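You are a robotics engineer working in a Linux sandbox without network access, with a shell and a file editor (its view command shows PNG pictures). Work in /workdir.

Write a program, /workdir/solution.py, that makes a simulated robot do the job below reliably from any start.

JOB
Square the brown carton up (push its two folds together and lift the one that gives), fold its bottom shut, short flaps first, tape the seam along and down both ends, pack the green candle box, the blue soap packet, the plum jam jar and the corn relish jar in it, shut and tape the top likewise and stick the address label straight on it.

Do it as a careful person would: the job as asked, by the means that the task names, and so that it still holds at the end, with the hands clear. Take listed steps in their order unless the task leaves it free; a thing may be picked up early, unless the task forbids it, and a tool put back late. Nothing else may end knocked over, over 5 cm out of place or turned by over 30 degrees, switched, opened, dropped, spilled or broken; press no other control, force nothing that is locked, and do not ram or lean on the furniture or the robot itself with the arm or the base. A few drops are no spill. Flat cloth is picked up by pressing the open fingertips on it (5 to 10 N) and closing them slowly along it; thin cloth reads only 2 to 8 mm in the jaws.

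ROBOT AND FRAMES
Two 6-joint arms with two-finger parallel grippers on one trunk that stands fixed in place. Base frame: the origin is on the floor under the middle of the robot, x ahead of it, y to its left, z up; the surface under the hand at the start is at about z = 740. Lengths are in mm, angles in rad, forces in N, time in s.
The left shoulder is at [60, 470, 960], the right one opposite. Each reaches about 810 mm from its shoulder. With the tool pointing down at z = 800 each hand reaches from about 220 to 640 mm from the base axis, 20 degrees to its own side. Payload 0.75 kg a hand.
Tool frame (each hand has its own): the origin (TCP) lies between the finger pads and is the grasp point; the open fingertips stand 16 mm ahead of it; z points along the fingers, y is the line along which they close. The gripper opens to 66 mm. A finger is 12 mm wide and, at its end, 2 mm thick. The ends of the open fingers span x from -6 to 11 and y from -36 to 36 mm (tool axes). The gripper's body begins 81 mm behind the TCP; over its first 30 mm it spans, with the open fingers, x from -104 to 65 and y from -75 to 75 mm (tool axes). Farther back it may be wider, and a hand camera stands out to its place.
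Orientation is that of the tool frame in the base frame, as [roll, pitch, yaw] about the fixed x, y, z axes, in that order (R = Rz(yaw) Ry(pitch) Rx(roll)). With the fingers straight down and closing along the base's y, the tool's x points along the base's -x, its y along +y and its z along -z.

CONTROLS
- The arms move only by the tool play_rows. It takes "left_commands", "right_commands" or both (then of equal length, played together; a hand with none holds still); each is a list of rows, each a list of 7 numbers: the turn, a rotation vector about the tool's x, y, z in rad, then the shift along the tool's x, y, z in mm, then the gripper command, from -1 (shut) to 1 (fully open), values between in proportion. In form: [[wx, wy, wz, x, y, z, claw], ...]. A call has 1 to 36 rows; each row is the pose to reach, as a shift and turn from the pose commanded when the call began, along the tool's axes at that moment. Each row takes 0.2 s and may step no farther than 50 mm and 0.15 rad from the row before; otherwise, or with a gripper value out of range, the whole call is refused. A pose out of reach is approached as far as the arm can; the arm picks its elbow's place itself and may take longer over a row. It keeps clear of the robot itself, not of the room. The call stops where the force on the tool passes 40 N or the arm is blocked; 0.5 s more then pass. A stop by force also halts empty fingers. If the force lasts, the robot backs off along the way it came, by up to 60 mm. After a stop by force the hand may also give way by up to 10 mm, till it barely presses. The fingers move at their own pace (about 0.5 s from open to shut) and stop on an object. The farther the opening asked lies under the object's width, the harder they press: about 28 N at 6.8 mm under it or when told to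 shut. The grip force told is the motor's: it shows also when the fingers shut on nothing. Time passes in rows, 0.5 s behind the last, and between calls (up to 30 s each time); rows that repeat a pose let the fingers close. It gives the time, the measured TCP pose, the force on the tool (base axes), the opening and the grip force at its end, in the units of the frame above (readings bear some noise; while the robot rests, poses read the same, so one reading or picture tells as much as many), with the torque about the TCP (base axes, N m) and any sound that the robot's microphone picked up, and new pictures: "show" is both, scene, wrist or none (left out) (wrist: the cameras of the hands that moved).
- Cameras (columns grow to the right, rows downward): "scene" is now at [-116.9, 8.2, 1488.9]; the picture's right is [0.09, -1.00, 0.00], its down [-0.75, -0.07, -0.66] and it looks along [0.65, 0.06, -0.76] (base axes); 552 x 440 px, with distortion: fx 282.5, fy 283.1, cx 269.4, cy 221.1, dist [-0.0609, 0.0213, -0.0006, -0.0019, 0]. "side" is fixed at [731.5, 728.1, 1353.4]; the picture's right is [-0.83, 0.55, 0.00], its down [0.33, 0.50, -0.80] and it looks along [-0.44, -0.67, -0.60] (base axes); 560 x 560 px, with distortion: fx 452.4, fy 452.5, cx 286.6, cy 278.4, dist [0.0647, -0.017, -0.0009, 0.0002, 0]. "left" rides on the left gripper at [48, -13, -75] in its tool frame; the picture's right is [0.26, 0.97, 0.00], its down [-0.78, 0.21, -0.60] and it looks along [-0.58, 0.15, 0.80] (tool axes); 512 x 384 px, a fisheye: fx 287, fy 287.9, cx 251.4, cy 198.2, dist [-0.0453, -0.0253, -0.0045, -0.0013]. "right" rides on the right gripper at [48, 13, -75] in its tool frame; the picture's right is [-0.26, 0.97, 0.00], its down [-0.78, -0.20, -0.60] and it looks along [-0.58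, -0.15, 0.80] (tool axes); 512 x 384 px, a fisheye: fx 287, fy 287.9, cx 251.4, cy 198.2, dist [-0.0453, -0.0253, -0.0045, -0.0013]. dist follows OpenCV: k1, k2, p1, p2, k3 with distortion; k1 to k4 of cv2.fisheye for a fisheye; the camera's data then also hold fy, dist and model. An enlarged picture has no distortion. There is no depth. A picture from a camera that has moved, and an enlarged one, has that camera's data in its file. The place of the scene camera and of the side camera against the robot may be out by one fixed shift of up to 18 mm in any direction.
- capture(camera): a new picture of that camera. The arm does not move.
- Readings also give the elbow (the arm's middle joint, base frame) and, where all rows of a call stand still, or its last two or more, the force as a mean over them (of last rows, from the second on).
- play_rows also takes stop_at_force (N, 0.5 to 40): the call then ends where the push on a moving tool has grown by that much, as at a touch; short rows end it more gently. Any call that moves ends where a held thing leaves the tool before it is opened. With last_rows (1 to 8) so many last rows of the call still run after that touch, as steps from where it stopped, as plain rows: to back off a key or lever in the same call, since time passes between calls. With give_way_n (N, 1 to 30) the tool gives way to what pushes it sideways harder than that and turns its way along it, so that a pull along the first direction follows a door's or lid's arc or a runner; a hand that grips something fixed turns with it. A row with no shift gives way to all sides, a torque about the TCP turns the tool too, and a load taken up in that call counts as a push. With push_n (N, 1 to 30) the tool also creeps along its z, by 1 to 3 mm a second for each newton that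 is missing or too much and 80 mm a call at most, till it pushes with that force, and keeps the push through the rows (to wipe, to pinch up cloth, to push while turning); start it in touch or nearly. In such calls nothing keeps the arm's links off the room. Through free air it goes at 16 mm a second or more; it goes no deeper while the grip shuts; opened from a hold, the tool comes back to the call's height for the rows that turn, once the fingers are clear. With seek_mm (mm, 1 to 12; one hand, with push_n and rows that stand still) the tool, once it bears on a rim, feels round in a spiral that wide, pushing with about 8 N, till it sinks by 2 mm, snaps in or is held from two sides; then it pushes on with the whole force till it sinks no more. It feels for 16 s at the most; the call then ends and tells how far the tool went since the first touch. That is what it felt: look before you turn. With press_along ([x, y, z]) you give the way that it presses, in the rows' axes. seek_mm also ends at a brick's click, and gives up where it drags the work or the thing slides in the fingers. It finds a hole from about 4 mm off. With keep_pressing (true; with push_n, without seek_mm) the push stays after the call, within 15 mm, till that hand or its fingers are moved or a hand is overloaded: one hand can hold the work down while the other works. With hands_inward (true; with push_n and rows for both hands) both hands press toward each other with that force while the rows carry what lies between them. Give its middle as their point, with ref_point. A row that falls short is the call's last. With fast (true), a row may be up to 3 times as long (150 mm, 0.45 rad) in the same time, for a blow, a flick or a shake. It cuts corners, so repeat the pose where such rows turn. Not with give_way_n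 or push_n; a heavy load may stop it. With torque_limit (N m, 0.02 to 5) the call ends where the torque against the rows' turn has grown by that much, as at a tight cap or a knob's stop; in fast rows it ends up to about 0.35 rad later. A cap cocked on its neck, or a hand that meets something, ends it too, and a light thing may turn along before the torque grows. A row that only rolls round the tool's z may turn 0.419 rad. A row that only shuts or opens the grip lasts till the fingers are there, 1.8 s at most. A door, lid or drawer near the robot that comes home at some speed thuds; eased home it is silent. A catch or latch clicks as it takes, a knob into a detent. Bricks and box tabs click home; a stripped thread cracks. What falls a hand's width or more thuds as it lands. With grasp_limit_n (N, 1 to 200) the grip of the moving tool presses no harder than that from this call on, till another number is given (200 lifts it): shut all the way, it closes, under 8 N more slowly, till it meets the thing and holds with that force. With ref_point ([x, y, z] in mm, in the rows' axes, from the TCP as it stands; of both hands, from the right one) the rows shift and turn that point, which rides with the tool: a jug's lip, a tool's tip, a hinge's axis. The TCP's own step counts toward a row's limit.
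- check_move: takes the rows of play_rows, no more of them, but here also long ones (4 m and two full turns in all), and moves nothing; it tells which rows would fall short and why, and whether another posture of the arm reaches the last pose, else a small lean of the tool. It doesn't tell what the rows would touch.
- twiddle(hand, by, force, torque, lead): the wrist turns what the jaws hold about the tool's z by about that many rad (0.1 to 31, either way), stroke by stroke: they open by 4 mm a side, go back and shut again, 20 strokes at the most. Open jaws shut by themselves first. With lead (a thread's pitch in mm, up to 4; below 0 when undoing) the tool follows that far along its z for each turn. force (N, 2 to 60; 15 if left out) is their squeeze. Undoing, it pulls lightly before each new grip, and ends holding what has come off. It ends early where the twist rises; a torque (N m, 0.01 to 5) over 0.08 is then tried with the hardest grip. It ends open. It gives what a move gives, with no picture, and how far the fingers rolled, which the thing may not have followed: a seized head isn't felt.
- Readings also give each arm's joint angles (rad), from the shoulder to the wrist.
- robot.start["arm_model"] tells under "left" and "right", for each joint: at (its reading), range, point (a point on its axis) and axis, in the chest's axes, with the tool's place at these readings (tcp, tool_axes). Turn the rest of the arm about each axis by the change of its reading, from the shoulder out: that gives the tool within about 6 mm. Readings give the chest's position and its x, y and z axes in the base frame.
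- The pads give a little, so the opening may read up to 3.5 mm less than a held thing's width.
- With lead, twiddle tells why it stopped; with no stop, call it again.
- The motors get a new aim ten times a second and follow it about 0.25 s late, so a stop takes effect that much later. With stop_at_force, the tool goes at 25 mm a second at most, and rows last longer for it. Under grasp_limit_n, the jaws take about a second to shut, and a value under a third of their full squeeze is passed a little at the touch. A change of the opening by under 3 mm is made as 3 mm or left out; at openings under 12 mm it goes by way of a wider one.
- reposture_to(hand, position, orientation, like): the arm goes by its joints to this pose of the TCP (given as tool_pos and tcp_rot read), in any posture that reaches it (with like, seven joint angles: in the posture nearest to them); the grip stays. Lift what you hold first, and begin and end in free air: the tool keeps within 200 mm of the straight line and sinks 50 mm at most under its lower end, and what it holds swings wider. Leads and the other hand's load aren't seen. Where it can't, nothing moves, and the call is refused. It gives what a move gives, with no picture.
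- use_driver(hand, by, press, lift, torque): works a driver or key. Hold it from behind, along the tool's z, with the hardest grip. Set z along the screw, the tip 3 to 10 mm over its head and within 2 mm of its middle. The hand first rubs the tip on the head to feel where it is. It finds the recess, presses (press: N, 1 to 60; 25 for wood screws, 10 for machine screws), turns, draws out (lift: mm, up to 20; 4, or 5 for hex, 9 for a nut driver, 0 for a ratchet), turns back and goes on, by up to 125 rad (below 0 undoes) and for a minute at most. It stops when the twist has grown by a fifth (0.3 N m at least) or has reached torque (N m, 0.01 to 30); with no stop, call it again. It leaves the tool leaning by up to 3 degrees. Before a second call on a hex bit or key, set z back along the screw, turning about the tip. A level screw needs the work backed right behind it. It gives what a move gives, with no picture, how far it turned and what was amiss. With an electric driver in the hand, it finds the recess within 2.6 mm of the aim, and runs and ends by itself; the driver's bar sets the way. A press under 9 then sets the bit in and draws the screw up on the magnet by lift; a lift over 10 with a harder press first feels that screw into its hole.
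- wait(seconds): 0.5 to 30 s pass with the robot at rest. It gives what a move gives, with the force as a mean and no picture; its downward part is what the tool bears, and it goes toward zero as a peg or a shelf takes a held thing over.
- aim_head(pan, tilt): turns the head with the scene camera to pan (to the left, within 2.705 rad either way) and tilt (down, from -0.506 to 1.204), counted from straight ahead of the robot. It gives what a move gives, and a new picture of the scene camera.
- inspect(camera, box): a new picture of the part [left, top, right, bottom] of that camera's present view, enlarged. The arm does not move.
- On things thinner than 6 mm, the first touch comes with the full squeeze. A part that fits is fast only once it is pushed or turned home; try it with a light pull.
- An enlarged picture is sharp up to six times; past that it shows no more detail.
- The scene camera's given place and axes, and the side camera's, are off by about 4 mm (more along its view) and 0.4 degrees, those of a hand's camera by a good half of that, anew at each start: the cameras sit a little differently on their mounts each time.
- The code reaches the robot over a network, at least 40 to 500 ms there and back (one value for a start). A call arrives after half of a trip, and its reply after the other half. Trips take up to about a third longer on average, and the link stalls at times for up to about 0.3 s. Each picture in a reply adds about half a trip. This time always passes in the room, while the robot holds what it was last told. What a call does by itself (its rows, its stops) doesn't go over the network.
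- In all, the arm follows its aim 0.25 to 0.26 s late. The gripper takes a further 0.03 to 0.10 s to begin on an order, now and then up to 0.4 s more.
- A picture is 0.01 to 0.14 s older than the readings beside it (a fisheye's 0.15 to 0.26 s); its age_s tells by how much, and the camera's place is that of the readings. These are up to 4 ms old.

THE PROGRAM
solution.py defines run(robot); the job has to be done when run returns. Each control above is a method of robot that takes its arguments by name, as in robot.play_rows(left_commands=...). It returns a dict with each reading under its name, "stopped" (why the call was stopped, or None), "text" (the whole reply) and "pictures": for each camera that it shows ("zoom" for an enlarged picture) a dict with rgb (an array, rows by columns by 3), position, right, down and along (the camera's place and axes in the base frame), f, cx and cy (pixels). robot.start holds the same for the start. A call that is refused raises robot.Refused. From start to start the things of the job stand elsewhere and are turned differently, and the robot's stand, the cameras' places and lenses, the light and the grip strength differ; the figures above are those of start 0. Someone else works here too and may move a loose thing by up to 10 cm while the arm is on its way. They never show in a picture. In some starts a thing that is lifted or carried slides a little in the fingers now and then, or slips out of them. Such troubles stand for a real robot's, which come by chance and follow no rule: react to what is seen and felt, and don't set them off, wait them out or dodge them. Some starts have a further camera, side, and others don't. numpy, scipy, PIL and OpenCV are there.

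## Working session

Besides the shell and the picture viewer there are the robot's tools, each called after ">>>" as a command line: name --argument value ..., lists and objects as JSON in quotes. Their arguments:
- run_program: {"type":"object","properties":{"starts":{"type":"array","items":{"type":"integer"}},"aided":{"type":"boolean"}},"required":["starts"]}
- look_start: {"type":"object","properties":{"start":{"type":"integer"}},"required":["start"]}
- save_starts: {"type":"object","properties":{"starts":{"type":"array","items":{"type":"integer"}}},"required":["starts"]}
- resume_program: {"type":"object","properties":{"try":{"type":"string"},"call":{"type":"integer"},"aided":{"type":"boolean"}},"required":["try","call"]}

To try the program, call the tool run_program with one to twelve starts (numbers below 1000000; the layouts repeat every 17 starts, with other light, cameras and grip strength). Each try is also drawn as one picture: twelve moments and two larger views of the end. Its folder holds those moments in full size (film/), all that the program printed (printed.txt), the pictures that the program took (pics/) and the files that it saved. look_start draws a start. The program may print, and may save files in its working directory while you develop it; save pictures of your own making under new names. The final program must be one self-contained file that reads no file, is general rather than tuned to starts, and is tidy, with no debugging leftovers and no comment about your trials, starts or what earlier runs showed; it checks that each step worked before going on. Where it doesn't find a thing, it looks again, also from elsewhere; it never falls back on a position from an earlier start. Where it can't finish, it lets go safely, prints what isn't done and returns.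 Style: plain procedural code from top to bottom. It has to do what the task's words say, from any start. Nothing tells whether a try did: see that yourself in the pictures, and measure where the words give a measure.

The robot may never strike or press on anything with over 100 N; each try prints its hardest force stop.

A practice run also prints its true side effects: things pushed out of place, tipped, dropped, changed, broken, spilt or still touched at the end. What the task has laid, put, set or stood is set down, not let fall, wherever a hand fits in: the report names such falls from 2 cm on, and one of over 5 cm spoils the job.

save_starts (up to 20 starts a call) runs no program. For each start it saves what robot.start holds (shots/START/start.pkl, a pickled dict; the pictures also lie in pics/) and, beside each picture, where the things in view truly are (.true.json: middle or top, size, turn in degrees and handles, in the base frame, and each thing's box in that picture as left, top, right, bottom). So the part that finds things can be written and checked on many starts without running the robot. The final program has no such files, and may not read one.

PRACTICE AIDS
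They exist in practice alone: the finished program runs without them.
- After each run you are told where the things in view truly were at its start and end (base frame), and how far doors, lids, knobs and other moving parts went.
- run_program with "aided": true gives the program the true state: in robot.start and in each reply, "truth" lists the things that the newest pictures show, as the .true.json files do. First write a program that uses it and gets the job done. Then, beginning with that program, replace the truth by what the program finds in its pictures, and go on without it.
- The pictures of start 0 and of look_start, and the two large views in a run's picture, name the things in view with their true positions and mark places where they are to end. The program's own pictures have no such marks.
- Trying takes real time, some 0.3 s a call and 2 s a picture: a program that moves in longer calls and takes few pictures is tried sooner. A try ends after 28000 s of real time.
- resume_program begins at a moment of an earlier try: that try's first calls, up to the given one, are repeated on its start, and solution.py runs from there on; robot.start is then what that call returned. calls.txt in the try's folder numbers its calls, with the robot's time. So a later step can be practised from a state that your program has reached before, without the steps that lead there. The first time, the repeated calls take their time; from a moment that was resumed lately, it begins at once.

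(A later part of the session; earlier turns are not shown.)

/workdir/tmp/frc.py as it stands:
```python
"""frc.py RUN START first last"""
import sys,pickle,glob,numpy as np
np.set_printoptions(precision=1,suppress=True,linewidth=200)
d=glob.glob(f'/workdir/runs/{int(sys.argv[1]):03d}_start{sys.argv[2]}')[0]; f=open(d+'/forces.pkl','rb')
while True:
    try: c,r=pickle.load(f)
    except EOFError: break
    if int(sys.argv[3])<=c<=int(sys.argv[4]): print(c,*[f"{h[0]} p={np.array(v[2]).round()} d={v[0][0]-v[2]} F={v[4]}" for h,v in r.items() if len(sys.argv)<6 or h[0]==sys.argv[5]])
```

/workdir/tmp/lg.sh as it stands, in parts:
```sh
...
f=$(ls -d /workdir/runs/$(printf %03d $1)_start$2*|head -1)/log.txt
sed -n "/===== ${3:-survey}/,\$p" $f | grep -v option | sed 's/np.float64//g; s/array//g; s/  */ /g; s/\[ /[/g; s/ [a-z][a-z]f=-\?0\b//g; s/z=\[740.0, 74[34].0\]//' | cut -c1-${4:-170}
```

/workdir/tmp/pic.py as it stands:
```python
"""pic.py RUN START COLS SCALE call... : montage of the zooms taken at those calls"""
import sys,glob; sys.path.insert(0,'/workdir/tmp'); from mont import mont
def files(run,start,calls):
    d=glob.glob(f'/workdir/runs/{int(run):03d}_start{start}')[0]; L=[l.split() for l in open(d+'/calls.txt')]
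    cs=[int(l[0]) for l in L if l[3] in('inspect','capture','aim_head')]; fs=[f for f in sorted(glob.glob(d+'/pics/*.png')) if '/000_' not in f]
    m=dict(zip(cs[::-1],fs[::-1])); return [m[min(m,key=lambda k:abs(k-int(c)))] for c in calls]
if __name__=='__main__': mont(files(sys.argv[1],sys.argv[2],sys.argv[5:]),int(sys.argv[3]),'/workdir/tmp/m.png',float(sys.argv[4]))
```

```bash
cd /workdir && for d in runs/1[01][0-9]_start*; do f=$d/log.txt; [ -f $f ] && grep -q "===== lay_label" $f && echo "$d $(sed -n '/===== lay_label/,$p' $f | grep -E 'saw address|\] at |\] shut ' | head -3 | sed 's/np.float64//g; s/  */ /g; s/l: e=.*r: e/r: e/' | cut -d']' -f2- | tr '\n' '|' | cut -c1-200)"; done | tail -60
```

```text
runs/102_start101  saw address [ 458. -295. -76.] m 0.92 err [-2. -2. -0.]| saw address [ 457. -295. -76.] m 0.90 err [-3. -2. -0.]| at r: e=[-0.9 0.8 -0.7] F=[ 3. -0. -4.] gap=36|
runs/102_start76  saw address [ 655. -364. -80.] m 0.90 err [-1. 4. -0.]| at r: e=[-1.1 0.4 1.1] F=[-6. 1. 2.] gap=36| shut r: e=[ 0.3 -0.3 3.1] F=[-10. -1. 10.] gap=1|
runs/102_start78  saw address [ 453. -424. -121.] m 0.89 err [-10. -2. -0.]| at r: e=[-0.6 0.5 -0.2] F=[ 2. -0. 2.] gap=35| shut r: e=[-0.6 1.3 1. ] F=[-6. -3. 12.] gap=2|
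runs/102_start80  saw address [ 424. -315. -59.] m 0.91 err [-4. 7. 0.]| at r: e=[ 0.2 -2. 0.5] F=[-2. 0. -2.] gap=36| shut r: e=[ 0.8 -1.9 2. ] F=[-1. -3. 0.] gap=0|
runs/102_start87  saw address [ 472. -397. -129.] m 0.91 err [0. 6. 0.]| at r: e=[-0.2 0.4 -0.4] F=[-2. -0. 4.] gap=36| shut r: e=[0.2 1. 1. ] F=[-10. -2. 13.] gap=2|
runs/102_start88  saw address [ 495. -396. -90.] m 0.92 err [ 0. 4. -0.]| at r: e=[-0.2 -0.6 1.2] F=[-3. 2. 3.] gap=36| shut r: e=[ 1.1 -0.7 2.7] F=[-6. -0. 8.] gap=0|
runs/102_start91  saw address [ 424. -410. -126.] m 0.90 err [-10. 1. -0.]| at r: e=[-0.3 0.5 0.2] F=[-2. 0. 4.] gap=36| shut r: e=[0.1 0.8 0.3] F=[-5. -0. 6.] gap=1|
runs/102_start92  saw address [ 468. -297. -98.] m 0.91 err [-3. -0. 0.]| at r: e=[-0.2 0.5 -0.7] F=[-0. 2. 2.] gap=36| shut r: e=[0.4 0.2 1.8] F=[-3. -1. 9.] gap=0|
runs/102_start94  saw address [ 566. -413. -80.] m 0.88 err [-8. -1. -1.]| at r: e=[ 1. -0.2 -0.9] F=[-4. 2. 2.] gap=36| shut r: e=[ 1.4 -0.2 0.1] F=[-4. -2. 8.] gap=1|
runs/106_start102  saw address [ 415. -360. -75.] m 0.92 err [-4. -0. -1.]| at r: e=[ 0.3 0.6 -0.3] F=[ 1. -2. 0.] gap=36/0N| shut r: e=[0.5 0.9 0.8] F=[-1. -5. 10.] gap=0/33N|
runs/106_start103  saw address [ 500. -298. -90.] m 0.90 err [ 5. 2. -0.]| at r: e=[0.4 0.1 0.7] F=[-3. 0. 2.] gap=36/0N| shut r: e=[1. 0.2 3.1] F=[-6. -4. 11.] gap=0/33N|
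runs/106_start104  saw address [ 472. -398. -129.] m 0.91 err [-0. 5. 0.]| at r: e=[-0.5 1.1 -0.4] F=[ 3. -0. 0.] gap=36/0N| shut r: e=[-0.5 2.1 1.2] F=[-6. -3. 11.] gap=2/29N|
runs/106_start105  saw address [ 496. -398. -90.] m 0.94 err [1. 2. 0.]| at r: e=[ 0.9 -0.2 0. ] F=[-3. 1. 3.] gap=36/0N| shut r: e=[1.3 0.1 2.1] F=[-4. -0. 10.] gap=0/27N|
runs/106_start109  saw address [ 466. -298. -98.] m 0.91 err [-5. -1. 0.]| at r: e=[-0.1 0. 3. ] F=[-1. 1. -4.] gap=36/0N| shut r: e=[0.3 0. 4.4] F=[-4. -1. 1.] gap=0/32N|
runs/106_start112  saw address [ 455. -425. -121.] m 0.90 err [-8. -3. -0.]| at r: e=[ 0.1 -1.4 0.7] F=[-3. 1. 3.] gap=36/0N| shut r: e=[3.2 0.7 4.4] F=[-6. 1. 13.] gap=0/33N|
runs/106_start116  saw address [ 539. -417. -112.] m 0.93 err [3. 3. 0.]| at r: e=[-0.2 0.9 -0.9] F=[ 3. -0. -5.] gap=36/0N| shut r: e=[-0.1 0.7 3.2] F=[ 0. 0. -0.] gap=0/32N|
runs/106_start118  saw address [ 444. -260. -77.] m 0.89 err [-6. -4. -1.]| at r: e=[-1.3 -0.1 -0.3] F=[ 2. -0. 1.] gap=36/0N| shut r: e=[-1.6 0. 0.5] F=[-1. -3. 7.] gap=0/34N|
runs/106_start89  saw address [ 399. -359. -88.] m 0.91 err [-9. 2. 0.]| at r: e=[-0.5 0.3 -0.5] F=[ 3. -1. 1.] gap=36/0N| shut r: e=[-1.3 -0.2 -0. ] F=[5. 1. 5.] gap=1/22N|
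runs/106_start96  saw address [ 399. -307. -123.] m 0.90 err [-8. 1. -0.]| at r: e=[ 0.1 -0.1 0.7] F=[-2. -2. 2.] gap=36/0N| shut r: e=[1.3 1.7 4.5] F=[-14. -12. 18.] gap=1/33N|
runs/107_start107  saw address [ 395. -298. -90.] m 0.92 err [-0. 2. -0.]| at r: e=[-1.2 0.1 -0.5] F=[-2. 0. 2.] gap=36/0N| shut r: e=[-0.4 0.6 2. ] F=[-4. -1. 11.] gap=0/33N|
runs/107_start204  saw address [ 412. -359. -75.] m 0.89 err [-7. 1. -1.]| at r: e=[-0.4 -0. 2.2] F=[ 1. 0. -4.] gap=36/0N| shut r: e=[-0.3 0.1 3.1] F=[ 1. -2. -0.] gap=0/29N|
runs/107_start205  saw address [ 501. -300. -90.] m 0.91 err [ 6. 0. -0.]| at r: e=[-0.5 0.3 -0. ] F=[-3. -0. 3.] gap=36/0N| shut r: e=[-0.4 1.2 2.5] F=[-6. -2. 12.] gap=2/21N|
runs/107_start206  saw address [ 472. -399. -129.] m 0.89 err [0. 4. 0.]| at r: e=[-0.1 -0. -0.3] F=[ 2. -2. 0.] gap=36/0N| shut r: e=[0.5 0.6 2.8] F=[-4. -4. 11.] gap=1/29N|
runs/107_start207  saw address [ 494. -398. -90.] m 0.94 err [-1. 2. -0.]| at r: e=[-0.3 0.6 -0.1] F=[ 2. -2. 1.] gap=36/0N| shut r: e=[-0.7 1.3 1.5] F=[-2. -2. 9.] gap=0/33N|
runs/107_start208  saw address [ 403. -358. -88.] m 0.90 err [-5. 3. 0.]| at r: e=[-0.4 0.2 0.3] F=[-1. 1. 3.] gap=36/0N| shut r: e=[-0.1 0.4 1.8] F=[-6. -3. 9.] gap=0/33N|
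runs/107_start209  saw address [ 399. -298. -90.] m 0.90 err [4. 2. 0.]| at r: e=[-0.1 -0.3 1.1] F=[-2. -0. 3.] gap=36/0N| shut r: e=[1. 0.4 2.9] F=[-7. -5. 15.] gap=1/33N|
runs/107_start211  saw address [ 465. -296. -98.] m 0.91 err [-6. 1. 0.]| at r: e=[1. 0.2 0.1] F=[-2. -1. 3.] gap=36/0N| shut r: e=[1.3 0.7 1.7] F=[-4. -3. 9.] gap=0/21N|
runs/107_start212  saw address [ 658. -363. -80.] m 0.89 err [ 2. 5. -0.]| at r: e=[-0.7 -0.5 1. ] F=[ 3. -0. -4.] gap=36/0N| shut r: e=[-0.2 -0.2 5.9] F=[ 4. -1. -2.] gap=0/33N|
runs/107_start214  saw address [ 455. -426. -121.] m 0.91 err [-8. -4. -0.]| at r: e=[1.2 0.4 0. ] F=[-2. -0. 2.] gap=36/0N| shut r: e=[3.2 1.4 3.4] F=[-5. -2. 7.] gap=0/30N|
runs/108_start210  saw address [ 422. -412. -126.] m 0.89 err [-12. -1. -0.]| at r: e=[-0.9 -0.3 0.1] F=[ 1. -2. 1.] gap=36/0N| shut r: e=[-1.3 0.6 -0.1] F=[-0. -3. 3.] gap=1/27N|
runs/109_start210  saw address [ 421. -412. -126.] m 0.90 err [-13. -1. -0.]| at r: e=[-0.5 0.9 -0.8] F=[ 1. -1. 1.] gap=36/0N| shut r: e=[-1.5 1.7 -0.9] F=[ 0. -1. 3.] gap=1/28N|
runs/109_start213  saw address [ 570. -417. -80.] m 0.90 err [-4. -5. -1.]| at r: e=[-1.3 -0.1 -1.5] F=[ 2. -0. 1.] gap=36/0N| shut r: e=[-2. 0.6 -0.2] F=[-1. -0. 7.] gap=0/33N|
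runs/109_start215  saw address [ 400. -308. -123.] m 0.89 err [-7. -0. -0.]| at r: e=[-0.3 -0.1 1.3] F=[-2. -1. 0.] gap=36/0N| shut r: e=[0.8 2. 4. ] F=[-8. -5. 9.] gap=1/20N|
runs/109_start216  saw address [ 431. -316. -65.] m 0.92 err [-3. 10. 1.]| at r: e=[-0.3 0.5 -0.1] F=[ 4. -1. -5.] gap=36/0N| shut r: e=[-0.3 1. 1.5] F=[ 1. -2. -0.] gap=1/33N|
runs/109_start217  saw address [ 426. -316. -68.] m 0.89 err [-4. -2. 0.]| at r: e=[-1. -0. -0.4] F=[-0. -1. -3.] gap=36/0N| shut r: e=[-0.6 0.2 2.7] F=[-4. -1. 4.] gap=0/25N|
runs/109_start218  saw address [ 540. -414. -111.] m 0.92 err [4. 6. 1.]| at r: e=[ 0.5 0.7 -0. ] F=[-2. 2. 3.] gap=36/0N| shut r: e=[0.7 0.8 2.7] F=[-4. 0. 9.] gap=0/33N|
runs/109_start219  saw address [ 402. -340. -126.] m 0.90 err [ 1. 3. -0.]| at r: e=[ 0.2 -0.7 0.6] F=[-3. 0. -4.] gap=36/0N| shut r: e=[ 2.2 -0.4 5.2] F=[-6. -2. 2.] gap=0/33N|
runs/109_start220  saw address [ 446. -250. -77.] m 0.77 err [-2. -4. -0.]| at r: e=[1.2 0.2 0.5] F=[-3. 0. 3.] gap=36/0N| shut r: e=[1.4 0.7 2.3] F=[-4. -3. 7.] gap=0/32N|
runs/109_start223  saw address [ 475. -400. -129.] m 0.91 err [3. 3. 0.]| at r: e=[ 0.6 -0.4 1.4] F=[-3. -1. -4.] gap=36/0N| shut r: e=[2.4 0.1 5.3] F=[-3. -0. 2.] gap=0/33N|
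runs/109_start224  saw address [ 495. -398. -90.] m 0.91 err [-0. 2. -0.]| at r: e=[0.3 1. 1.2] F=[-3. 1. 2.] gap=36/0N| shut r: e=[1.7 0.8 2.2] F=[-4. -2. 8.] gap=0/27N|
runs/109_start230  saw address [ 571. -417. -80.] m 0.91 err [-3. -5. -1.]| at r: e=[0.5 0.4 0.4] F=[-5. 2. 3.] gap=36/0N| shut r: e=[ 1.2 -0. 1.3] F=[-7. 1. 6.] gap=0/30N|
runs/112_start119  saw address [ 413. -360. -75.] m 0.89 err [-6. 0. -1.]| at r: e=[-0.8 0.4 -1.1] F=[ 1. -0. 1.] gap=36/0N| shut r: e=[-0.9 0.6 -0.3] F=[-2. -0. 8.] gap=1/21N|
runs/112_start120  saw address [ 500. -298. -90.] m 0.91 err [5. 2. 0.]| at r: e=[ 0.9 -0.1 0.3] F=[-3. 0. 3.] gap=36/0N| shut r: e=[1.2 0.7 2.5] F=[-7. -3. 12.] gap=1/23N|
runs/112_start121  saw address [ 472. -397. -128.] m 0.91 err [-0. 6. 1.]| at r: e=[-0.4 1.1 -1. ] F=[-2. -1. 2.] gap=36/0N| shut r: e=[0.6 2.8 2.7] F=[-6. -3. 11.] gap=0/33N|
runs/112_start122  saw address [ 491. -396. -90.] m 0.93 err [-4. 4. -0.]| at r: e=[ 6.9 -3. 4.5] F=[-2. 0. -3.] gap=36/0N| shut r: e=[ 6.9 -3. 4.5] F=[-1. -1. 0.] gap=0/28N|
runs/112_start123  saw address [ 400. -361. -88.] m 0.91 err [-8. 0. 0.]| at r: e=[-0.1 -0.3 -1.1] F=[-1. 1. 3.] gap=36/0N| shut r: e=[-0.4 0.6 0.2] F=[-1. -0. 11.] gap=0/33N|
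runs/112_start124  saw address [ 397. -298. -90.] m 0.92 err [2. 2. 0.]| at r: e=[-0.4 -0.5 -0.8] F=[-3. -1. 3.] gap=36/0N| shut r: e=[-0. 0.6 2.5] F=[-9. -6. 17.] gap=2/33N|
runs/112_start125  saw address [ 424. -412. -126.] m 0.90 err [-10. -1. -0.]| at r: e=[ 0.5 0.6 -0.9] F=[ 1. -0. 3.] gap=36/0N| shut r: e=[ 0.5 0.8 -0.6] F=[-0. -1. 3.] gap=1/33N|
runs/112_start126  saw address [ 466. -298. -98.] m 0.91 err [-5. -1. 0.]| at r: e=[-1. 0.5 0.7] F=[-2. -0. 3.] gap=36/0N| shut r: e=[-0.4 0.8 3.4] F=[-4. -3. 8.] gap=0/21N|
runs/112_start128  saw address [ 570. -417. -80.] m 0.89 err [-4. -5. -1.]| at r: e=[-0.3 0.9 0.2] F=[-5. 1. 3.] gap=36/0N| shut r: e=[1. 0.7 1.5] F=[-6. -1. 6.] gap=0/34N|
runs/112_start129  saw address [ 454. -425. -121.] m 0.92 err [-9. -3. -0.]| at r: e=[-0.9 0.7 0.6] F=[-2. 0. 2.] gap=36/0N| shut r: e=[-0.2 2.5 2.4] F=[-10. -5. 10.] gap=1/30N|
runs/112_start130  saw address [ 400. -306. -123.] m 0.91 err [-7. 2. -0.]| at r: e=[-0.7 1.2 -0.3] F=[-2. -2. 3.] gap=36/0N| saw address [ 564. -139. -103.] m 0.14 err [279. 462. 38.]|
```

```bash
cd /workdir && python3 tmp/pic.py 112 130 3 1.0 568 573 582 && sed -n 1,263p look1.py | grep -n "label\|feeder" ; grep -n "label\|feeder" sight.py
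```

```text
135:    look_at('address label')
182:    if name == 'address label':
183:        WORLD['blocks']['feeder'] = block(centre + R @ [0, 14, -37], [120, 142, 78], R)
193:    signs = 2 * likeness - 1 if name == 'address label' else evidence(picture, likeness)
202:    if name == 'address label':
203:        match -= 0.3  # the bare feeder has white on it too
210:    return [0] if 'jar' in name else yaw + np.arange(-80, 81, 16) / (1.6 if name in ('leaflet', 'address label') else 1)
261:    look_for(['address label'], middle + [100, -300, 75], 260, -90)
239:    'address label': ([slab((-38, -57, 0), (38, 57, 0.3))], 75, like_paper),
```

View /workdir/tmp/m.png

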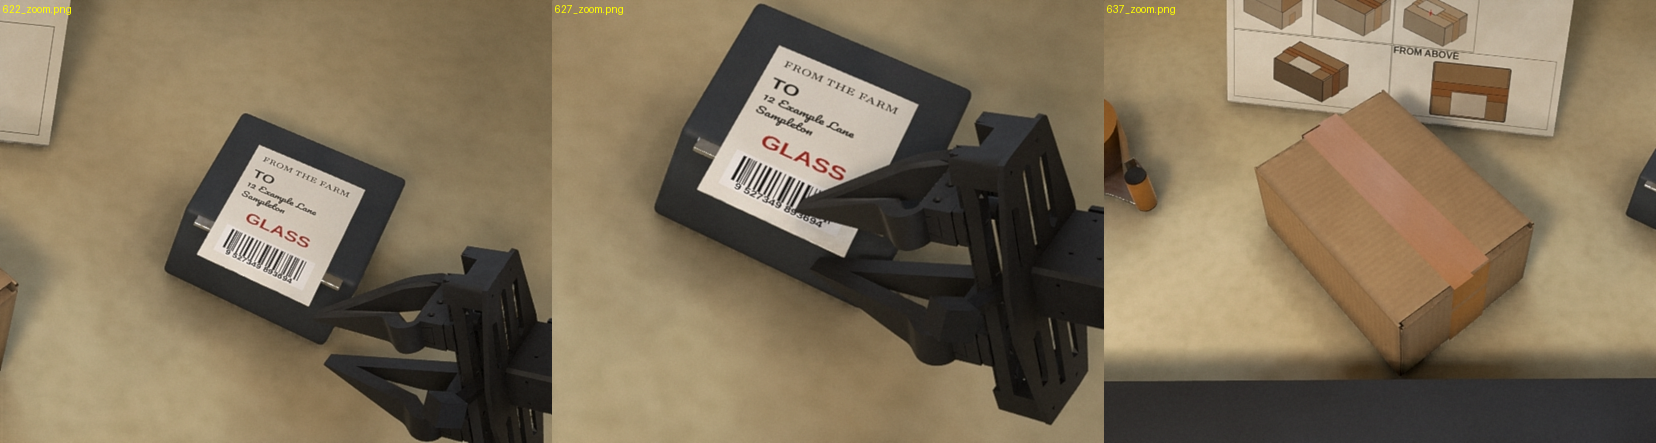

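```bash
cd /workdir && for d in runs/1[01][0-9]_start*; do f=$d/log.txt; [ -f $f ] && grep -q "===== lay_label" $f && echo "$(sed -n '/===== lay_label/,$p' $f | grep -E 'lay_label right option' | head -1 | sed 's/.*option//; s/np.float64//g' | cut -c1-70) | $d $(sed -n '/===== lay_label/,$p' $f | grep -E '\] shut |label in hand|label on top' | head -3 | sed 's/np.float64//g; s/  */ /g; s/l: e=.*r: e/r: e/' | cut -d']' -f2- | tr '\n' '|' | cut -c1-200)"; done | sort -n | cut -c1-230; python3 tmp/frc.py 112 130 572 578 r
```

```text
 0/24 margin 0.27 q4 1.41 elbow 1.35 {} | runs/109_start213  shut r: e=[-2. 0.6 -0.2] F=[-1. -0. 7.] gap=0/33N| label in hand [ 1.4 2.3 0.5 18.6 -4.4] 0.93| label on top [ 1.9 -41.4] 3.2 0.9|
 0/24 margin 0.27 q4 1.41 elbow 1.38 {} | runs/112_start128  shut r: e=[1. 0.7 1.5] F=[-6. -1. 6.] gap=0/34N| label in hand [-7.8 1.3 1. 20.2 -3.8] 0.9| label on top [ -0.2 -42.2] 0.1 0.9|
 0/24 margin 0.27 q4 1.42 elbow 1.32 {} | runs/109_start217  shut r: e=[-0.6 0.2 2.7] F=[-4. -1. 4.] gap=0/25N| label in hand [-1.1 3.9 0.7 19.3 -1.4] 0.9| label on top [ 3.9 -40.8] 1.8 0.91|
 0/24 margin 0.27 q4 1.44 elbow 1.34 {} | runs/109_start230  shut r: e=[ 1.2 -0. 1.3] F=[-7. 1. 6.] gap=0/30N| label in hand [-6.7 0.8 0.5 20.2 -4. ] 0.92| label on top [ -3.5 -39.7] -0.5 0.91|
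 0/24 margin 0.28 q4 1.40 elbow 1.41 {} | runs/102_start94  shut r: e=[ 1.4 -0.2 0.1] F=[-4. -2. 8.] gap=1| label in hand [-4. 3.1 0.8 19.6 -3.9] 0.93| label on top [ -0.9 -37.5] -2.1 0.9|
 0/24 margin 0.29 q4 1.33 elbow 1.37 {} | runs/112_start122  shut r: e=[ 6.9 -3. 4.5] F=[-1. -1. 0.] gap=0/28N| label in hand [-10.5 0.5 2.6 19. -11.1] 0.78| label on top [ 7.2 -44.1] 1.2 0.89|
 0/24 margin 0.30 q4 1.40 elbow 1.37 {} | runs/106_start105  shut r: e=[1.3 0.1 2.1] F=[-4. -0. 10.] gap=0/27N| label in hand [-2.5 0.6 0.9 19.6 -2.1] 0.93| label on top [ -0.4 -40.4] 2.1 0.9|
 0/24 margin 0.31 q4 1.19 elbow 1.42 {} | runs/107_start211  shut r: e=[1.3 0.7 1.7] F=[-4. -3. 9.] gap=0/21N| label in hand [-2.8 0.5 0.1 19.6 0.6] 0.9| label on top [ -0.6 -41.6] 0.0 0.91|
 0/24 margin 0.32 q4 1.38 elbow 1.43 {} | runs/112_start119  shut r: e=[-0.9 0.6 -0.3] F=[-2. -0. 8.] gap=1/21N| label in hand [-1.6 0.2 1.1 18.9 -3.6] 0.94| label on top [ 4. -43.8] 3.5 0.89|
 0/24 margin 0.32 q4 1.40 elbow 1.43 {} | runs/102_start88  shut r: e=[ 1.1 -0.7 2.7] F=[-6. -0. 8.] gap=0| label in hand [-2.3 1.2 1.1 20.1 -1.6] 0.92| label on top [ 2.7 -41.9] 1.9 0.91|
 0/24 margin 0.33 q4 1.19 elbow 1.47 {} | runs/102_start92  shut r: e=[0.4 0.2 1.8] F=[-3. -1. 9.] gap=0| label in hand [ -6.9 0.5 0.5 18.1 -11. ] 0.85| label on top [ 4.8 -45.4] 2.2 0.9|
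 0/24 margin 0.33 q4 1.36 elbow 1.45 {} | runs/107_start208  shut r: e=[-0.1 0.4 1.8] F=[-6. -3. 9.] gap=0/33N| label in hand [ 0.5 -0.1 0.3 20. -3.1] 0.93| label on top [ 4.7 -47.6] 1.5 0.83|
 0/24 margin 0.33 q4 1.37 elbow 1.45 {} | runs/106_start89  shut r: e=[-1.3 -0.2 -0. ] F=[5. 1. 5.] gap=1/22N| label in hand [ 1.6 4. 0.4 19.5 -4. ] 0.93| label on top [ 9.7 -46.1] 2.0 0.91|
 0/24 margin 0.33 q4 1.37 elbow 1.46 {} | runs/112_start123  shut r: e=[-0.4 0.6 0.2] F=[-1. -0. 11.] gap=0/33N| label in hand [-2.9 3.9 0.7 19.8 -3.3] 0.93| label on top [ 2.3 -39.5] 2.3 0.91|
 0/24 margin 0.34 q4 1.17 elbow 1.47 {} | runs/109_start218  shut r: e=[0.7 0.8 2.7] F=[-4. 0. 9.] gap=0/33N| label in hand [ 0.8 -0.2 0.2 19.9 2.4] 0.88| label on top [ -0.3 -40.9] 3.3 0.9|
 0/24 margin 0.34 q4 1.26 elbow 1.49 {} | runs/107_start205  shut r: e=[-0.4 1.2 2.5] F=[-6. -2. 12.] gap=2/21N| label in hand [ -3.8 0.3 0. 17.9 -11.2] 0.82| label on top [ 3.4 -44.7] 1.1 0.9|
 0/24 margin 0.34 q4 1.36 elbow 1.48 {} | runs/107_start207  shut r: e=[-0.7 1.3 1.5] F=[-2. -2. 9.] gap=0/33N| label in hand [ 2.9 0.3 0.3 19.4 -3.3] 0.93| label on top [ 4.8 -45.9] 2.9 0.9|
 0/24 margin 0.34 q4 1.36 elbow 1.48 {} | runs/109_start224  shut r: e=[1.7 0.8 2.2] F=[-4. -2. 8.] gap=0/27N| label in hand [-1.4 -0.7 0.6 20.2 -2.5] 0.92| label on top [ 2.9 -43.5] 3.3 0.91|
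 0/24 margin 0.34 q4 1.37 elbow 1.49 {} | runs/109_start216  shut r: e=[-0.3 1. 1.5] F=[ 1. -2. -0.] gap=1/33N| label in hand [-0.9 -1. 0.4 19.9 -4. ] 0.74| label on top [ -1.1 -41. ] -0.2 0.91|
 0/24 margin 0.35 q4 1.19 elbow 1.51 {} | runs/106_start109  shut r: e=[0.3 0. 4.4] F=[-4. -1. 1.] gap=0/32N| label in hand [ -7. 1.4 0.9 18. -11.4] 0.83| label on top [ 5.2 -44.6] 0.3 0.91|
 0/24 margin 0.35 q4 1.41 elbow 1.52 {} | runs/102_start80  shut r: e=[ 0.8 -1.9 2. ] F=[-1. -3. 0.] gap=0| label in hand [-2. 1.1 0.3 19.7 -1.8] 0.75| label on top [ 1. -38.9] 2.2 0.9|
 0/24 margin 0.36 q4 1.17 elbow 1.53 {} | runs/106_start116  shut r: e=[-0.1 0.7 3.2] F=[ 0. 0. -0.] gap=0/32N| label in hand [ -4.3 1.2 0.7 18.6 -11.5] 0.89| label on top [ 4.4 -43.9] 0.3 0.9|
 0/24 margin 0.36 q4 1.19 elbow 1.53 {} | runs/112_start126  shut r: e=[-0.4 0.8 3.4] F=[-4. -3. 8.] gap=0/21N| label in hand [ -7.1 2.4 0. 17.3 -10.4] 0.76| label on top [ 4.1 -45.1] 0.7 0.91|
 0/24 margin 0.36 q4 1.26 elbow 1.53 {} | runs/112_start120  shut r: e=[1.2 0.7 2.5] F=[-7. -3. 12.] gap=1/23N| label in hand [ -6.8 1.3 0.5 18.1 -11.6] 0.85| label on top [ 0.9 -43. ] 1.1 0.91|
 0/24 margin 0.36 q4 1.26 elbow 1.54 {} | runs/106_start103  shut r: e=[1. 0.2 3.1] F=[-6. -4. 11.] gap=0/33N| label in hand [ -5. 0.2 0.4 17.1 -11.1] 0.82| label on top [ 4.1 -43.5] 1.0 0.91|
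 0/24 margin 0.36 q4 1.31 elbow 1.54 {} | runs/107_start204  shut r: e=[-0.3 0.1 3.1] F=[ 1. -2. -0.] gap=0/29N| label in hand [-4.8 1.6 0.4 16.4 -6.8] 0.49| label on top [ 3.8 -43.2] 1.2 0.91|
 0/24 margin 0.37 q4 1.35 elbow 1.55 {} | runs/106_start102  shut r: e=[0.5 0.9 0.8] F=[-1. -5. 10.] gap=0/33N| label in hand [-3.3 -0.5 1.2 19. -3.8] 0.93| label on top [ -1.3 -40.8] -0.9 0.9|
 0/24 margin 0.38 q4 1.31 elbow 1.58 {} | runs/106_start118  shut r: e=[-1.6 0. 0.5] F=[-1. -3. 7.] gap=0/34N| label in hand [-0.2 2.7 0.8 18.8 0.3] 0.9| label on top [ 3.1 -40.3] 3.3 0.91|
 0/24 margin 0.38 q4 1.34 elbow 1.58 {} | runs/102_start101  shut r: e=[-1.1 0.4 3.1] F=[2. 1. 0.] gap=0| label in hand [-1.6 3.1 0.4 20. -3.6] 0.94| label on top [ 2.3 -42. ] -0.1 0.89|
 0/24 margin 0.41 q4 1.27 elbow 1.66 {} | runs/109_start220  shut r: e=[1.4 0.7 2.3] F=[-4. -3. 7.] gap=0/32N| label in hand [-7.6 1.7 0.7 16.8 -7.5] 0.55| label on top [ 3.8 -45.5] 1.9 0.91|
 2/24 margin 0.20 q4 1.40 elbow 1.16 {} | runs/107_start107  shut r: e=[-0.4 0.6 2. ] F=[-4. -1. 11.] gap=0/33N| label in hand [-1.3 1.2 -2.2 16.4 -4.6] 0.43| label on top [ 3.9 -43.5] 1.7 0.9|
 4/24 margin 0.24 q4 1.24 elbow 1.33 {} | runs/107_start212  shut r: e=[-0.2 -0.2 5.9] F=[ 4. -1. -2.] gap=0/33N| label in hand [ 1.6 -0.3 0.6 19.2 -0.7] 0.89| label on top [ -1.8 -42.4] 0.5 0.91|
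 4/24 margin 0.25 q4 1.24 elbow 1.34 {} | runs/102_start76  shut r: e=[ 0.3 -0.3 3.1] F=[-10. -1. 10.] gap=1| label in hand [ -5.8 0.4 1.1 19.1 -11.7] 0.87| label on top [ 3.8 -48.9] 2.1 0.91|
 8/24 margin 0.25 q4 0.63 elbow 1.36 {} | runs/107_start206  shut r: e=[0.5 0.6 2.8] F=[-4. -4. 11.] gap=1/29N| label in hand [ -3.2 3.1 1.5 17.3 -12.1] 0.87| label on top [ 4.2 -42.2] 0.2 0.91|
 8/24 margin 0.25 q4 0.63 elbow 1.38 {} | runs/102_start87  shut r: e=[0.2 1. 1. ] F=[-10. -2. 13.] gap=2| label in hand [-0.8 4.9 1.1 21. 1.9] 0.89| label on top [ 5.6 -43. ] 3.2 0.9|
 8/24 margin 0.25 q4 0.63 elbow 1.41 {} | runs/106_start104  shut r: e=[-0.5 2.1 1.2] F=[-6. -3. 11.] gap=2/29N| label in hand [ -1.3 4.8 0.9 17.4 -11.9] 0.85| label on top [ 9.5 -45.1] 0.5 0.9|
 8/24 margin 0.25 q4 0.63 elbow 1.45 {} | runs/112_start121  shut r: e=[0.6 2.8 2.7] F=[-6. -3. 11.] gap=0/33N| label in hand [ -1.7 2.8 -2.3 16.8 -10.1] 0.63| label on top [ 6.5 -43.7] 1.0 0.9|
 8/24 margin 0.26 q4 0.63 elbow 1.36 {} | runs/109_start223  shut r: e=[2.4 0.1 5.3] F=[-3. -0. 2.] gap=0/33N| label in hand [ -4.2 1.3 0.8 18.3 -12.6] 0.88| label on top [ 2.2 -44.8] 0.8 0.91|
 8/24 margin 0.26 q4 1.09 elbow 1.29 {} | runs/112_start124  shut r: e=[-0. 0.6 2.5] F=[-9. -6. 17.] gap=2/33N| label in hand [-5.3 -0.7 -0.5 20.2 -4.7] 0.38| label on top [ 2.9 -46.8] 1.3 0.9|
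 8/24 margin 0.30 q4 1.09 elbow 1.37 {} | runs/107_start209  shut r: e=[1. 0.4 2.9] F=[-7. -5. 15.] gap=1/33N| label in hand [ 0.1 -2. 0.9 19.8 3.2] 0.86| label on top [ -1.5 -42. ] -0.3 0.89|
 16/24 margin 0.24 q4 0.68 elbow 1.25 {} | runs/112_start129  shut r: e=[-0.2 2.5 2.4] F=[-10. -5. 10.] gap=1/30N| label in hand [-5.9 6.1 -1.9 15.7 -4.7] 0.44| label on top [ 7.4 -43.6] 1.1 0.91|
 16/24 margin 0.25 q4 0.68 elbow 1.27 {} | runs/102_start78  shut r: e=[-0.6 1.3 1. ] F=[-6. -3. 12.] gap=2| label in hand [-8.8 6.8 1. 17. -4.9] 0.47| label on top [ 7.4 -43.3] 1.7 0.91|
 16/24 margin 0.27 q4 0.69 elbow 1.32 {} | runs/106_start112  shut r: e=[3.2 0.7 4.4] F=[-6. 1. 13.] gap=0/33N| label in hand [-6.5 1.5 -2. 17.3 -4.8] 0.43| label on top [ 4.6 -45.3] 0.7 0.91|
 16/24 margin 0.29 q4 0.69 elbow 1.35 {} | runs/107_start214  shut r: e=[3.2 1.4 3.4] F=[-5. -2. 7.] gap=0/30N| label in hand [-2.1 0.8 0.4 19.3 -0.4] 0.85| label on top [ 2.4 -39.6] 3.4 0.9|
 18/24 margin 0.16 q4 0.53 elbow 1.19 {} | runs/109_start219  shut r: e=[ 2.2 -0.4 5.2] F=[-6. -2. 2.] gap=0/33N| label in hand [-5.9 -0.5 -1.3 17.1 -5.2] 0.46| label on top [ 2. -42.8] 1.2 0.91|
 18/24 margin 0.16 q4 0.85 elbow 1.06 {} | runs/112_start125  shut r: e=[ 0.5 0.8 -0.6] F=[-0. -1. 3.] gap=1/33N| label in hand [ 1.5 -1.2 0.8 17.9 -4.9] 0.7| label on top [ 3.3 -44. ] 0.4 0.9|
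 18/24 margin 0.18 q4 0.47 elbow 1.23 {} | runs/106_start96  shut r: e=[1.3 1.7 4.5] F=[-14. -12. 18.] gap=1/33N| label in hand [-8.1 2.2 -0.8 15.9 -6.7] 0.48| label on top [ 6.2 -40.9] 1.4 0.9|
 18/24 margin 0.18 q4 0.47 elbow 1.28 {} | runs/112_start130 
 18/24 margin 0.18 q4 0.48 elbow 1.20 {} | runs/109_start215  shut r: e=[0.8 2. 4. ] F=[-8. -5. 9.] gap=1/20N| label in hand [-9.3 1.8 -0.2 21.1 -4.4] 0.35| label on top [ 4.7 -40.7] 1.8 0.89|
 18/24 margin 0.21 q4 0.85 elbow 1.16 {} | runs/109_start210  shut r: e=[-1.5 1.7 -0.9] F=[ 0. -1. 3.] gap=1/28N| label in hand [ 2.6 5.2 0.7 18.1 -4.5] 0.76| label on top [ 9.6 -40.3] 1.9 0.91|
 18/24 margin 0.21 q4 0.85 elbow 1.18 {} | runs/108_start210  shut r: e=[-1.3 0.6 -0.1] F=[-0. -3. 3.] gap=1/27N| label in hand [ 1.1 4.1 1.5 17.8 -4.2] 0.77| label on top [ 8.2 -42.5] 1.0 0.9|
 18/24 margin 0.23 q4 0.84 elbow 1.22 {} | runs/102_start91  shut r: e=[0.1 0.8 0.3] F=[-5. -0. 6.] gap=1| label in hand [ 5.9 -0.4 -0.8 18.1 -3.7] 0.8| label on top [ 3.2 -42.8] -0.4 0.9|
572 r p=[ 345. -312.  817.] d=[-2.5 -1.7 -4. ] F=[-2.2, -1.5, 2.9]
574 r p=[ 345. -309.  822.] d=[-3.  -4.  -9.6] F=[-6.5, -7.5, 9.5]
575 r p=[ 324. -330.  833.] d=[-1.2 -1.1  3.8] F=[2.1, 0.7, -5.4]
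576 r p=[ 326. -332.  884.] d=[2.5 1.8 5.8] F=[-0.5, -1.2, -4.1]
577 r p=[ 326. -332.  884.] d=[2.6 1.8 5.5] F=[0.3, -0.1, -4.3]
578 r p=[ 326. -332.  884.] d=[2.6 1.8 5.5] F=[-0.1, -0.6, -4.5]
```

```bash
cd /workdir && python3 tmp/pic.py 112 130 3 1.0 594 598 701
```

```text
(no output)
```

View /workdir/tmp/m.png

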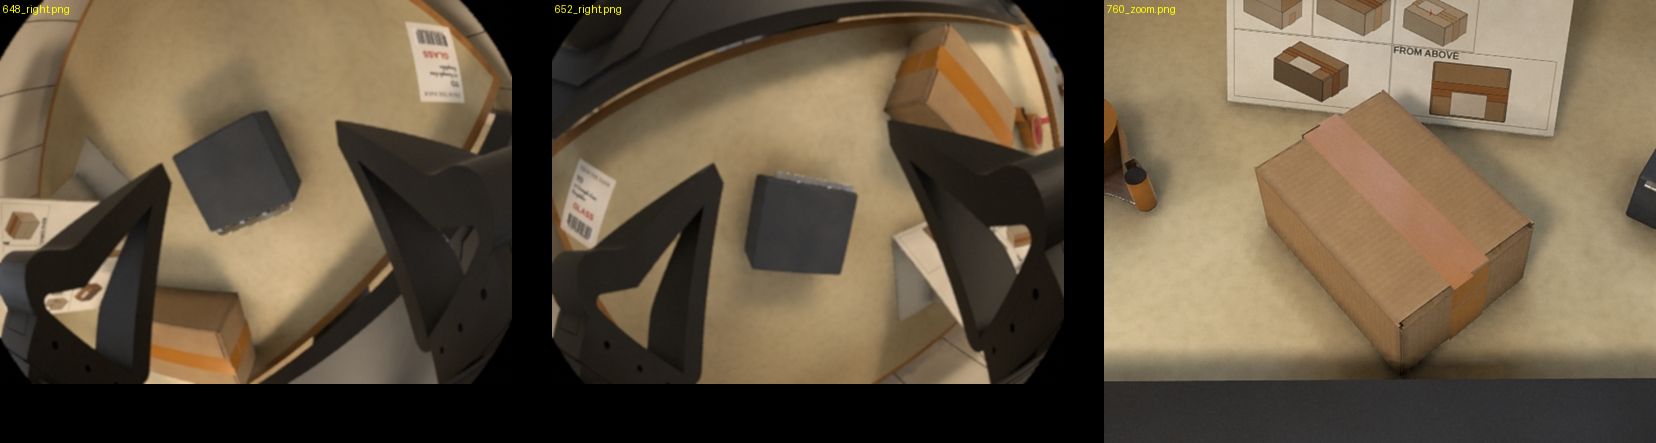

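```bash
cd /workdir && cat look1.py
```

```text
# ------------------------------------------------------------------ looking

ERRORS = {'left': np.zeros(12), 'right': np.zeros(12), 'scene': np.zeros(6)}


def spin(degrees):
    return Rotation.from_rotvec(np.radians(degrees)).as_matrix()


def moved(picture, pivot, change):
    """The picture with its camera shifted by change[:3] and turned about a pivot by change[3:]."""
    R = spin(change[3:])
    return {**picture, 'position': pivot + change[:3] + R @ (picture['position'] - pivot),
            'axes': R @ picture['axes']}


def influences(hand, q):
    """How a hand's camera shifts and turns for a degree of each joint, and for errors of its mount."""
    position, R = forward(hand, q)
    columns = [10 * np.r_[p - position, np.degrees(rotvec(M @ R.T))]
               for p, M in (forward(hand, q + d) for d in np.radians(np.eye(6) / 10))]
    return np.c_[np.array(columns).T, np.kron(np.eye(2), R)]


def glance(hand):
    LINK['reply'] = LINK['robot'].wait(seconds=0.5)
    reply = LINK['robot'].capture(camera=hand)
    return moved(develop(reply, hand), reading(hand)[0], influences(hand, joints(hand)) @ ERRORS[hand])


def zoom(point, half):
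    """An enlarged picture from the head, half mm to either side of a point."""
    view = WORLD['view']
    size = view['size']
    reach = half * view['f'] / ((point - view['position']) @ view['axes'][:, 2]) * size / size[0]
    centre = np.clip(project(view, point), reach, size - 1 - reach)
    reply = LINK['robot'].inspect(camera='scene', box=[int(v) for v in (*centre - reach, *centre + reach)])
    picture = develop(reply, 'zoom')
    return moved(picture, picture['position'], ERRORS['scene'])


def viewing_postures(hand, point, direction, spread, distance):
    """Postures from which a hand's camera looks at a point, about along a direction."""
    rng, found = np.random.default_rng(1), []
    mount, view = np.array([48, -13 * SIDE[hand], -75]), axes([-0.58, 0.15 * SIDE[hand], 0.8], Y)
    for _ in range(600):
        ray = unit(direction + [*rng.normal(0, spread, 2), 0])
        R = axes(ray, rng.normal(size=3)) @ view.T
        position = point - distance * ray - R @ mount
        found += [q for q in postures(hand, position, R)
                  if position[0] > 250 and joint_margin(q) > 0.3 and q[4] > 0.4 and abs(q[3]) < 1.7 and q[2] > 0.7]
    if not found:
        raise Trouble(f'the {hand} camera cannot be brought to see {point.round()}')
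    room = clearance(hand, found, OPEN, ('arm',)).min(0)
    return np.array(found)[room >= min(50, np.median(room))]


def view_from_hand(hand, point, direction, distance):
    found = viewing_postures(hand, point, direction, 0.15, distance)
    travel(hand, min(found, key=lambda q: np.abs(q - ARM[hand]['q']).sum()), OPEN)
    picture = glance(hand)
    park(hand)
    return picture


def views_of(point, half, hands_free):
    """Ever wider views from the head, then views from the nearer hand."""
    for wider in (1, 1.33, 1.75):
        yield zoom(point, wider * half)
    if hands_free:
        hand = 'left' if point[1] > 0 else 'right'
        for direction in (-Z, -Z - 0.5 * SIDE[hand] * Y):
            yield view_from_hand(hand, point, direction + (point - shoulder(hand)) * [1, 1, 0] / 1200, 340)


def most_unlike(found, count):
    picked = [found[0]]
    while len(picked) < count:
        picked.append(found[np.argmax(np.min([np.linalg.norm((found - q) / found.std(0), axis=1) for q in picked], 0))])
    return sorted(picked, key=lambda q: q[5])


def camera_error(picture, pivot, parts, guess, doubt):
    """How the camera would have to be moved to see the carton where it was thought to be."""
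    return fit(picture, evidence(picture, like_flat_card(picture)),
               lambda x: list((np.array(parts) - pivot - x[:3]) @ spin(x[3:]) + pivot),
               guess, [40, 40, 40, 6, 6, 6], [reach for reach in (40, 30, 20, 12, 8, 5, 4, 4) if reach <= doubt])


def solve_errors(views, parts):
    """Put what the cameras see down to the joints' offsets, the mounts and the carton's own place."""
    columns = {'left': slice(0, 12), 'right': slice(12, 24), 'scene': slice(24, 30)}
    spread = np.array([0.7, 0.2, 0.2, 2, 2, 2, 2, 2, 2, 0.3, 0.3, 0.3] * 2 + [8, 8, 8, 0.3, 0.3, 0.3, 50, 50, 5])
    errors = np.zeros(33)
    for doubt in (40, 20, 8):
        normal, right, good = np.diag(spread**-2), np.zeros(33), []
        for camera, picture, pivot, influence in views:
            slopes = np.zeros((6, 33))
            slopes[:, columns[camera]] = influence
            slopes[:, 30:] = -np.c_[np.eye(6)[:, :2], np.r_[np.radians(np.cross(Z, pivot - WORLD['box']['middle'])), Z]]
            error, certainty, match = camera_error(picture, pivot, parts, slopes @ errors, doubt)
            if doubt == 8: log('   view', camera, error, error - slopes @ errors, round(match, 2))
            if match > 0.6:
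                certainty = np.linalg.inv(np.linalg.inv(certainty) + np.diag([0.5, 0.5, 0.5, 0.15, 0.15, 0.15])**2)
                normal += slopes.T @ certainty @ slopes
                right += slopes.T @ certainty @ error
                good.append(camera)
        errors = np.linalg.solve(normal, right)
    if min(good.count(hand) for hand in HANDS) < 3:
        raise Trouble('the cameras do not agree on the carton')
    return {camera: errors[part] for camera, part in columns.items()}


def calibrate():
    """Each hand's camera and the head look at the flat carton, so that all three agree on places."""
    middle, views = WORLD['box']['middle'], []
    for hand in HANDS:
        for q in most_unlike(viewing_postures(hand, middle, -Z, 0.4, 330), 5):
            travel(hand, q, OPEN)
            views.append((hand, glance(hand), reading(hand)[0], influences(hand, joints(hand))))
        park(hand)
    picture = look_at_carton()
    if np.linalg.norm(WORLD['box']['middle'] - middle) > 4:
        raise Trouble('the carton was moved')
    views.append(('scene', picture, picture['position'], np.eye(6)))
    ERRORS.update(solve_errors(views, carton_parts('lying', carton_guess())))
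    for hand in HANDS:
        offset = ARM[hand]['offset'] = np.radians(ERRORS[hand][:6])
        q = ARM[hand]['q'] + offset
        ARM[hand].update(q=q, target=ARM[hand]['target'] + offset, aim=(*forward(hand, q), OPEN))
    look_at_carton()
    look_at_goods()
    look_at('address label')
    look_for(['leaflet'], WORLD['things']['leaflet'][0], 340)


def carton_guess(yaw=0, wall=0):
    box = WORLD['box']
    return np.r_[box['middle'], yaw_of(box['u']) + yaw, box['wall'] + wall, box['folds'],
                 [90 * (box['state'] == 'upright')] * 4]


def find_carton(picture, yaws, walls, reach):
    state, flat = WORLD['box']['state'], WORLD['box']['wall'] < 5 and walls == (0,)
    upper, lower = {'lying': (1, 1), 'standing': (10, 4), 'upright': (12, 0.1)}[state]
    spread = [30, 30, 0.1 if state == 'lying' else 1, 10, 0.1 if flat else 2 if state == 'upright' else 10,
              *[upper] * 4, *[lower] * 4]
    signs = evidence(picture, like_flat_card(picture) if flat else like_card(picture))
    found = [locate(picture, signs, lambda x: carton_parts(state, x), [carton_guess(yaw, wall) for yaw in yaws],
                    spread, reach) for wall in walls]
    return max(found, key=lambda f: f[2])


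def look_at_carton(yaws=(0, -12, 12), walls=(0,), reach=130, hands_free=False):
    for picture in views_of(WORLD['blocks']['carton'][0], 290, hands_free):
        x, match, _ = find_carton(picture, yaws, walls, reach)
        saw_carton(x, match)
        if match > 0.5:
            set_box(middle=x[:2], u=heading(x[3]), wall=x[4])
            return picture
        yaws, walls, reach = range(-48, 49, 12), (0, -20, 20), reach + 60
    raise Trouble('the carton is not to be seen')


def likeliest(picture, changes, yaws=(0,)):
    """Of some changes that may have come over the carton, the first, unless a picture speaks for another."""
    before, marks = WORLD['box'], []
    for change in changes:
        WORLD['box'] = {**before, **change}
        marks.append(find_carton(picture, yaws, (0,), 30 * len(yaws))[2])
    WORLD['box'] = before
    log('   marks', np.round(marks))
    marks[0] += 0.08 * abs(marks[0])
    return changes[int(np.argmax(marks))]


def set_thing(name, x):
    centre, R = np.array([x[0], x[1], TABLE + LOOKS[name][1]]), turn(Z, x[2])
    WORLD['things'][name] = centre, x[2]
    if name == 'address label':
        WORLD['blocks']['feeder'] = block(centre + R @ [0, 14, -37], [120, 142, 78], R)
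    elif name == 'leaflet':
        WORLD['blocks'][name] = block(centre + R @ turn(Y, -54) @ [0, 0, -30], [336, 426, 66], R @ turn(Y, -54))
    else:
        WORLD['blocks'][name] = block(centre, GOODS.get(name, (307, 125, 58)), R)


def find(picture, name, place, yaws, reach):
    """Look for a thing round a place in a picture, note it if it is there, and say how well it matches."""
    likeness = LOOKS[name][2](picture)
    signs = 2 * likeness - 1 if name == 'address label' else evidence(picture, likeness)
    if 'jar' in name:
        centre, yaw = WORLD['things']['red tape gun']
        signs = np.minimum(signs, 1 - silhouette(picture, thing_parts('red tape gun', [*centre[:2], yaw])))
    if name in GOODS and WORLD['box']['state'] != 'lying':
        signs = np.maximum(signs, silhouette(picture, carton_parts(WORLD['box']['state'], carton_guess())) - 1)
    x, match, _ = locate(picture, signs, lambda x: thing_parts(name, x), [(*place[:2], yaw) for yaw in yaws],
                         [30, 30, 0.1 if 'jar' in name else 15], reach)
    saw_thing(name, x, match)
    if name == 'address label':
        match -= 0.3  # the bare feeder has white on it too
    if match > 0.3:
        set_thing(name, x)
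    return match


def turns_of(name, yaw):
    return [0] if 'jar' in name else yaw + np.arange(-80, 81, 16) / (1.6 if name in ('leaflet', 'address label') else 1)


def look_for(names, place, half, yaw=0):
    for number, picture in enumerate(views_of(place, half, True)):
        names = [name for name in names if find(picture, name, place, turns_of(
            name, WORLD['things'].get(name, (place, yaw))[1]), (1.2 + 0.45 * number) * half) <= 0.3]
        if not names:
            return
    raise Trouble(f'the {names[0]} is not to be seen')


def look_at(name):
    look_for([name], WORLD['things'][name][0], 260 if name == 'red tape gun' else 180)


def look_at_goods():
    names = [name for name in ('red tape gun', *GOODS) if name in WORLD['blocks']]
    places = np.array([WORLD['things'][name][0] for name in names])
    if names:
        look_for(names, (places.min(0) + places.max(0)) / 2, 300)


def look_from_hand(name):
    """Where the left hand's camera does not see a thing close by, the head looks for it."""
    centre, yaw = WORLD['things'][name]
    match = find(glance('left'), name, centre, [yaw], 30)
    if match < (0.3 if np.linalg.norm(WORLD['things'][name][0] - centre) < 12 else 0.6):
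        set_thing(name, [*centre[:2], yaw])
        if WORLD.pop('confirmed', None) != name:
            park('left')
            look_at_goods()
            WORLD['confirmed'] = np.linalg.norm(WORLD['things'][name][0] - centre) < 8 and name


def choose_station():
    WORLD['station'] = np.array([np.clip(WORLD['box']['middle'][0] - 55, 365, 392), 5, TABLE])


def survey():
    """Find everything on the table."""
    WORLD.update(blocks={}, things={})
    CASTS.clear()
    park(*HANDS)
    view = develop(LINK['robot'].aim_head(pan=0.0, tilt=0.9), 'scene')
    WORLD['view'] = {key: view[key] for key in ('position', 'axes', 'f', 'middle', 'size')}
    set_box(state='lying', middle=on_plane(view, view['middle'] + [0, 20], TABLE), u=Y, wall=2.2, folds=[0, 0, 0, 0])
    look_at_carton(range(-30, 31, 15), reach=250, hands_free=True)
    look_at_carton()
    middle = WORLD['box']['middle']
    look_for(['red tape gun', *GOODS], middle + [60, 390, 0], 340, -90)
    look_for(['address label'], middle + [100, -300, 75], 260, -90)
    look_for(['leaflet'], middle + [360, 0, 130], 420)
    choose_station()
```

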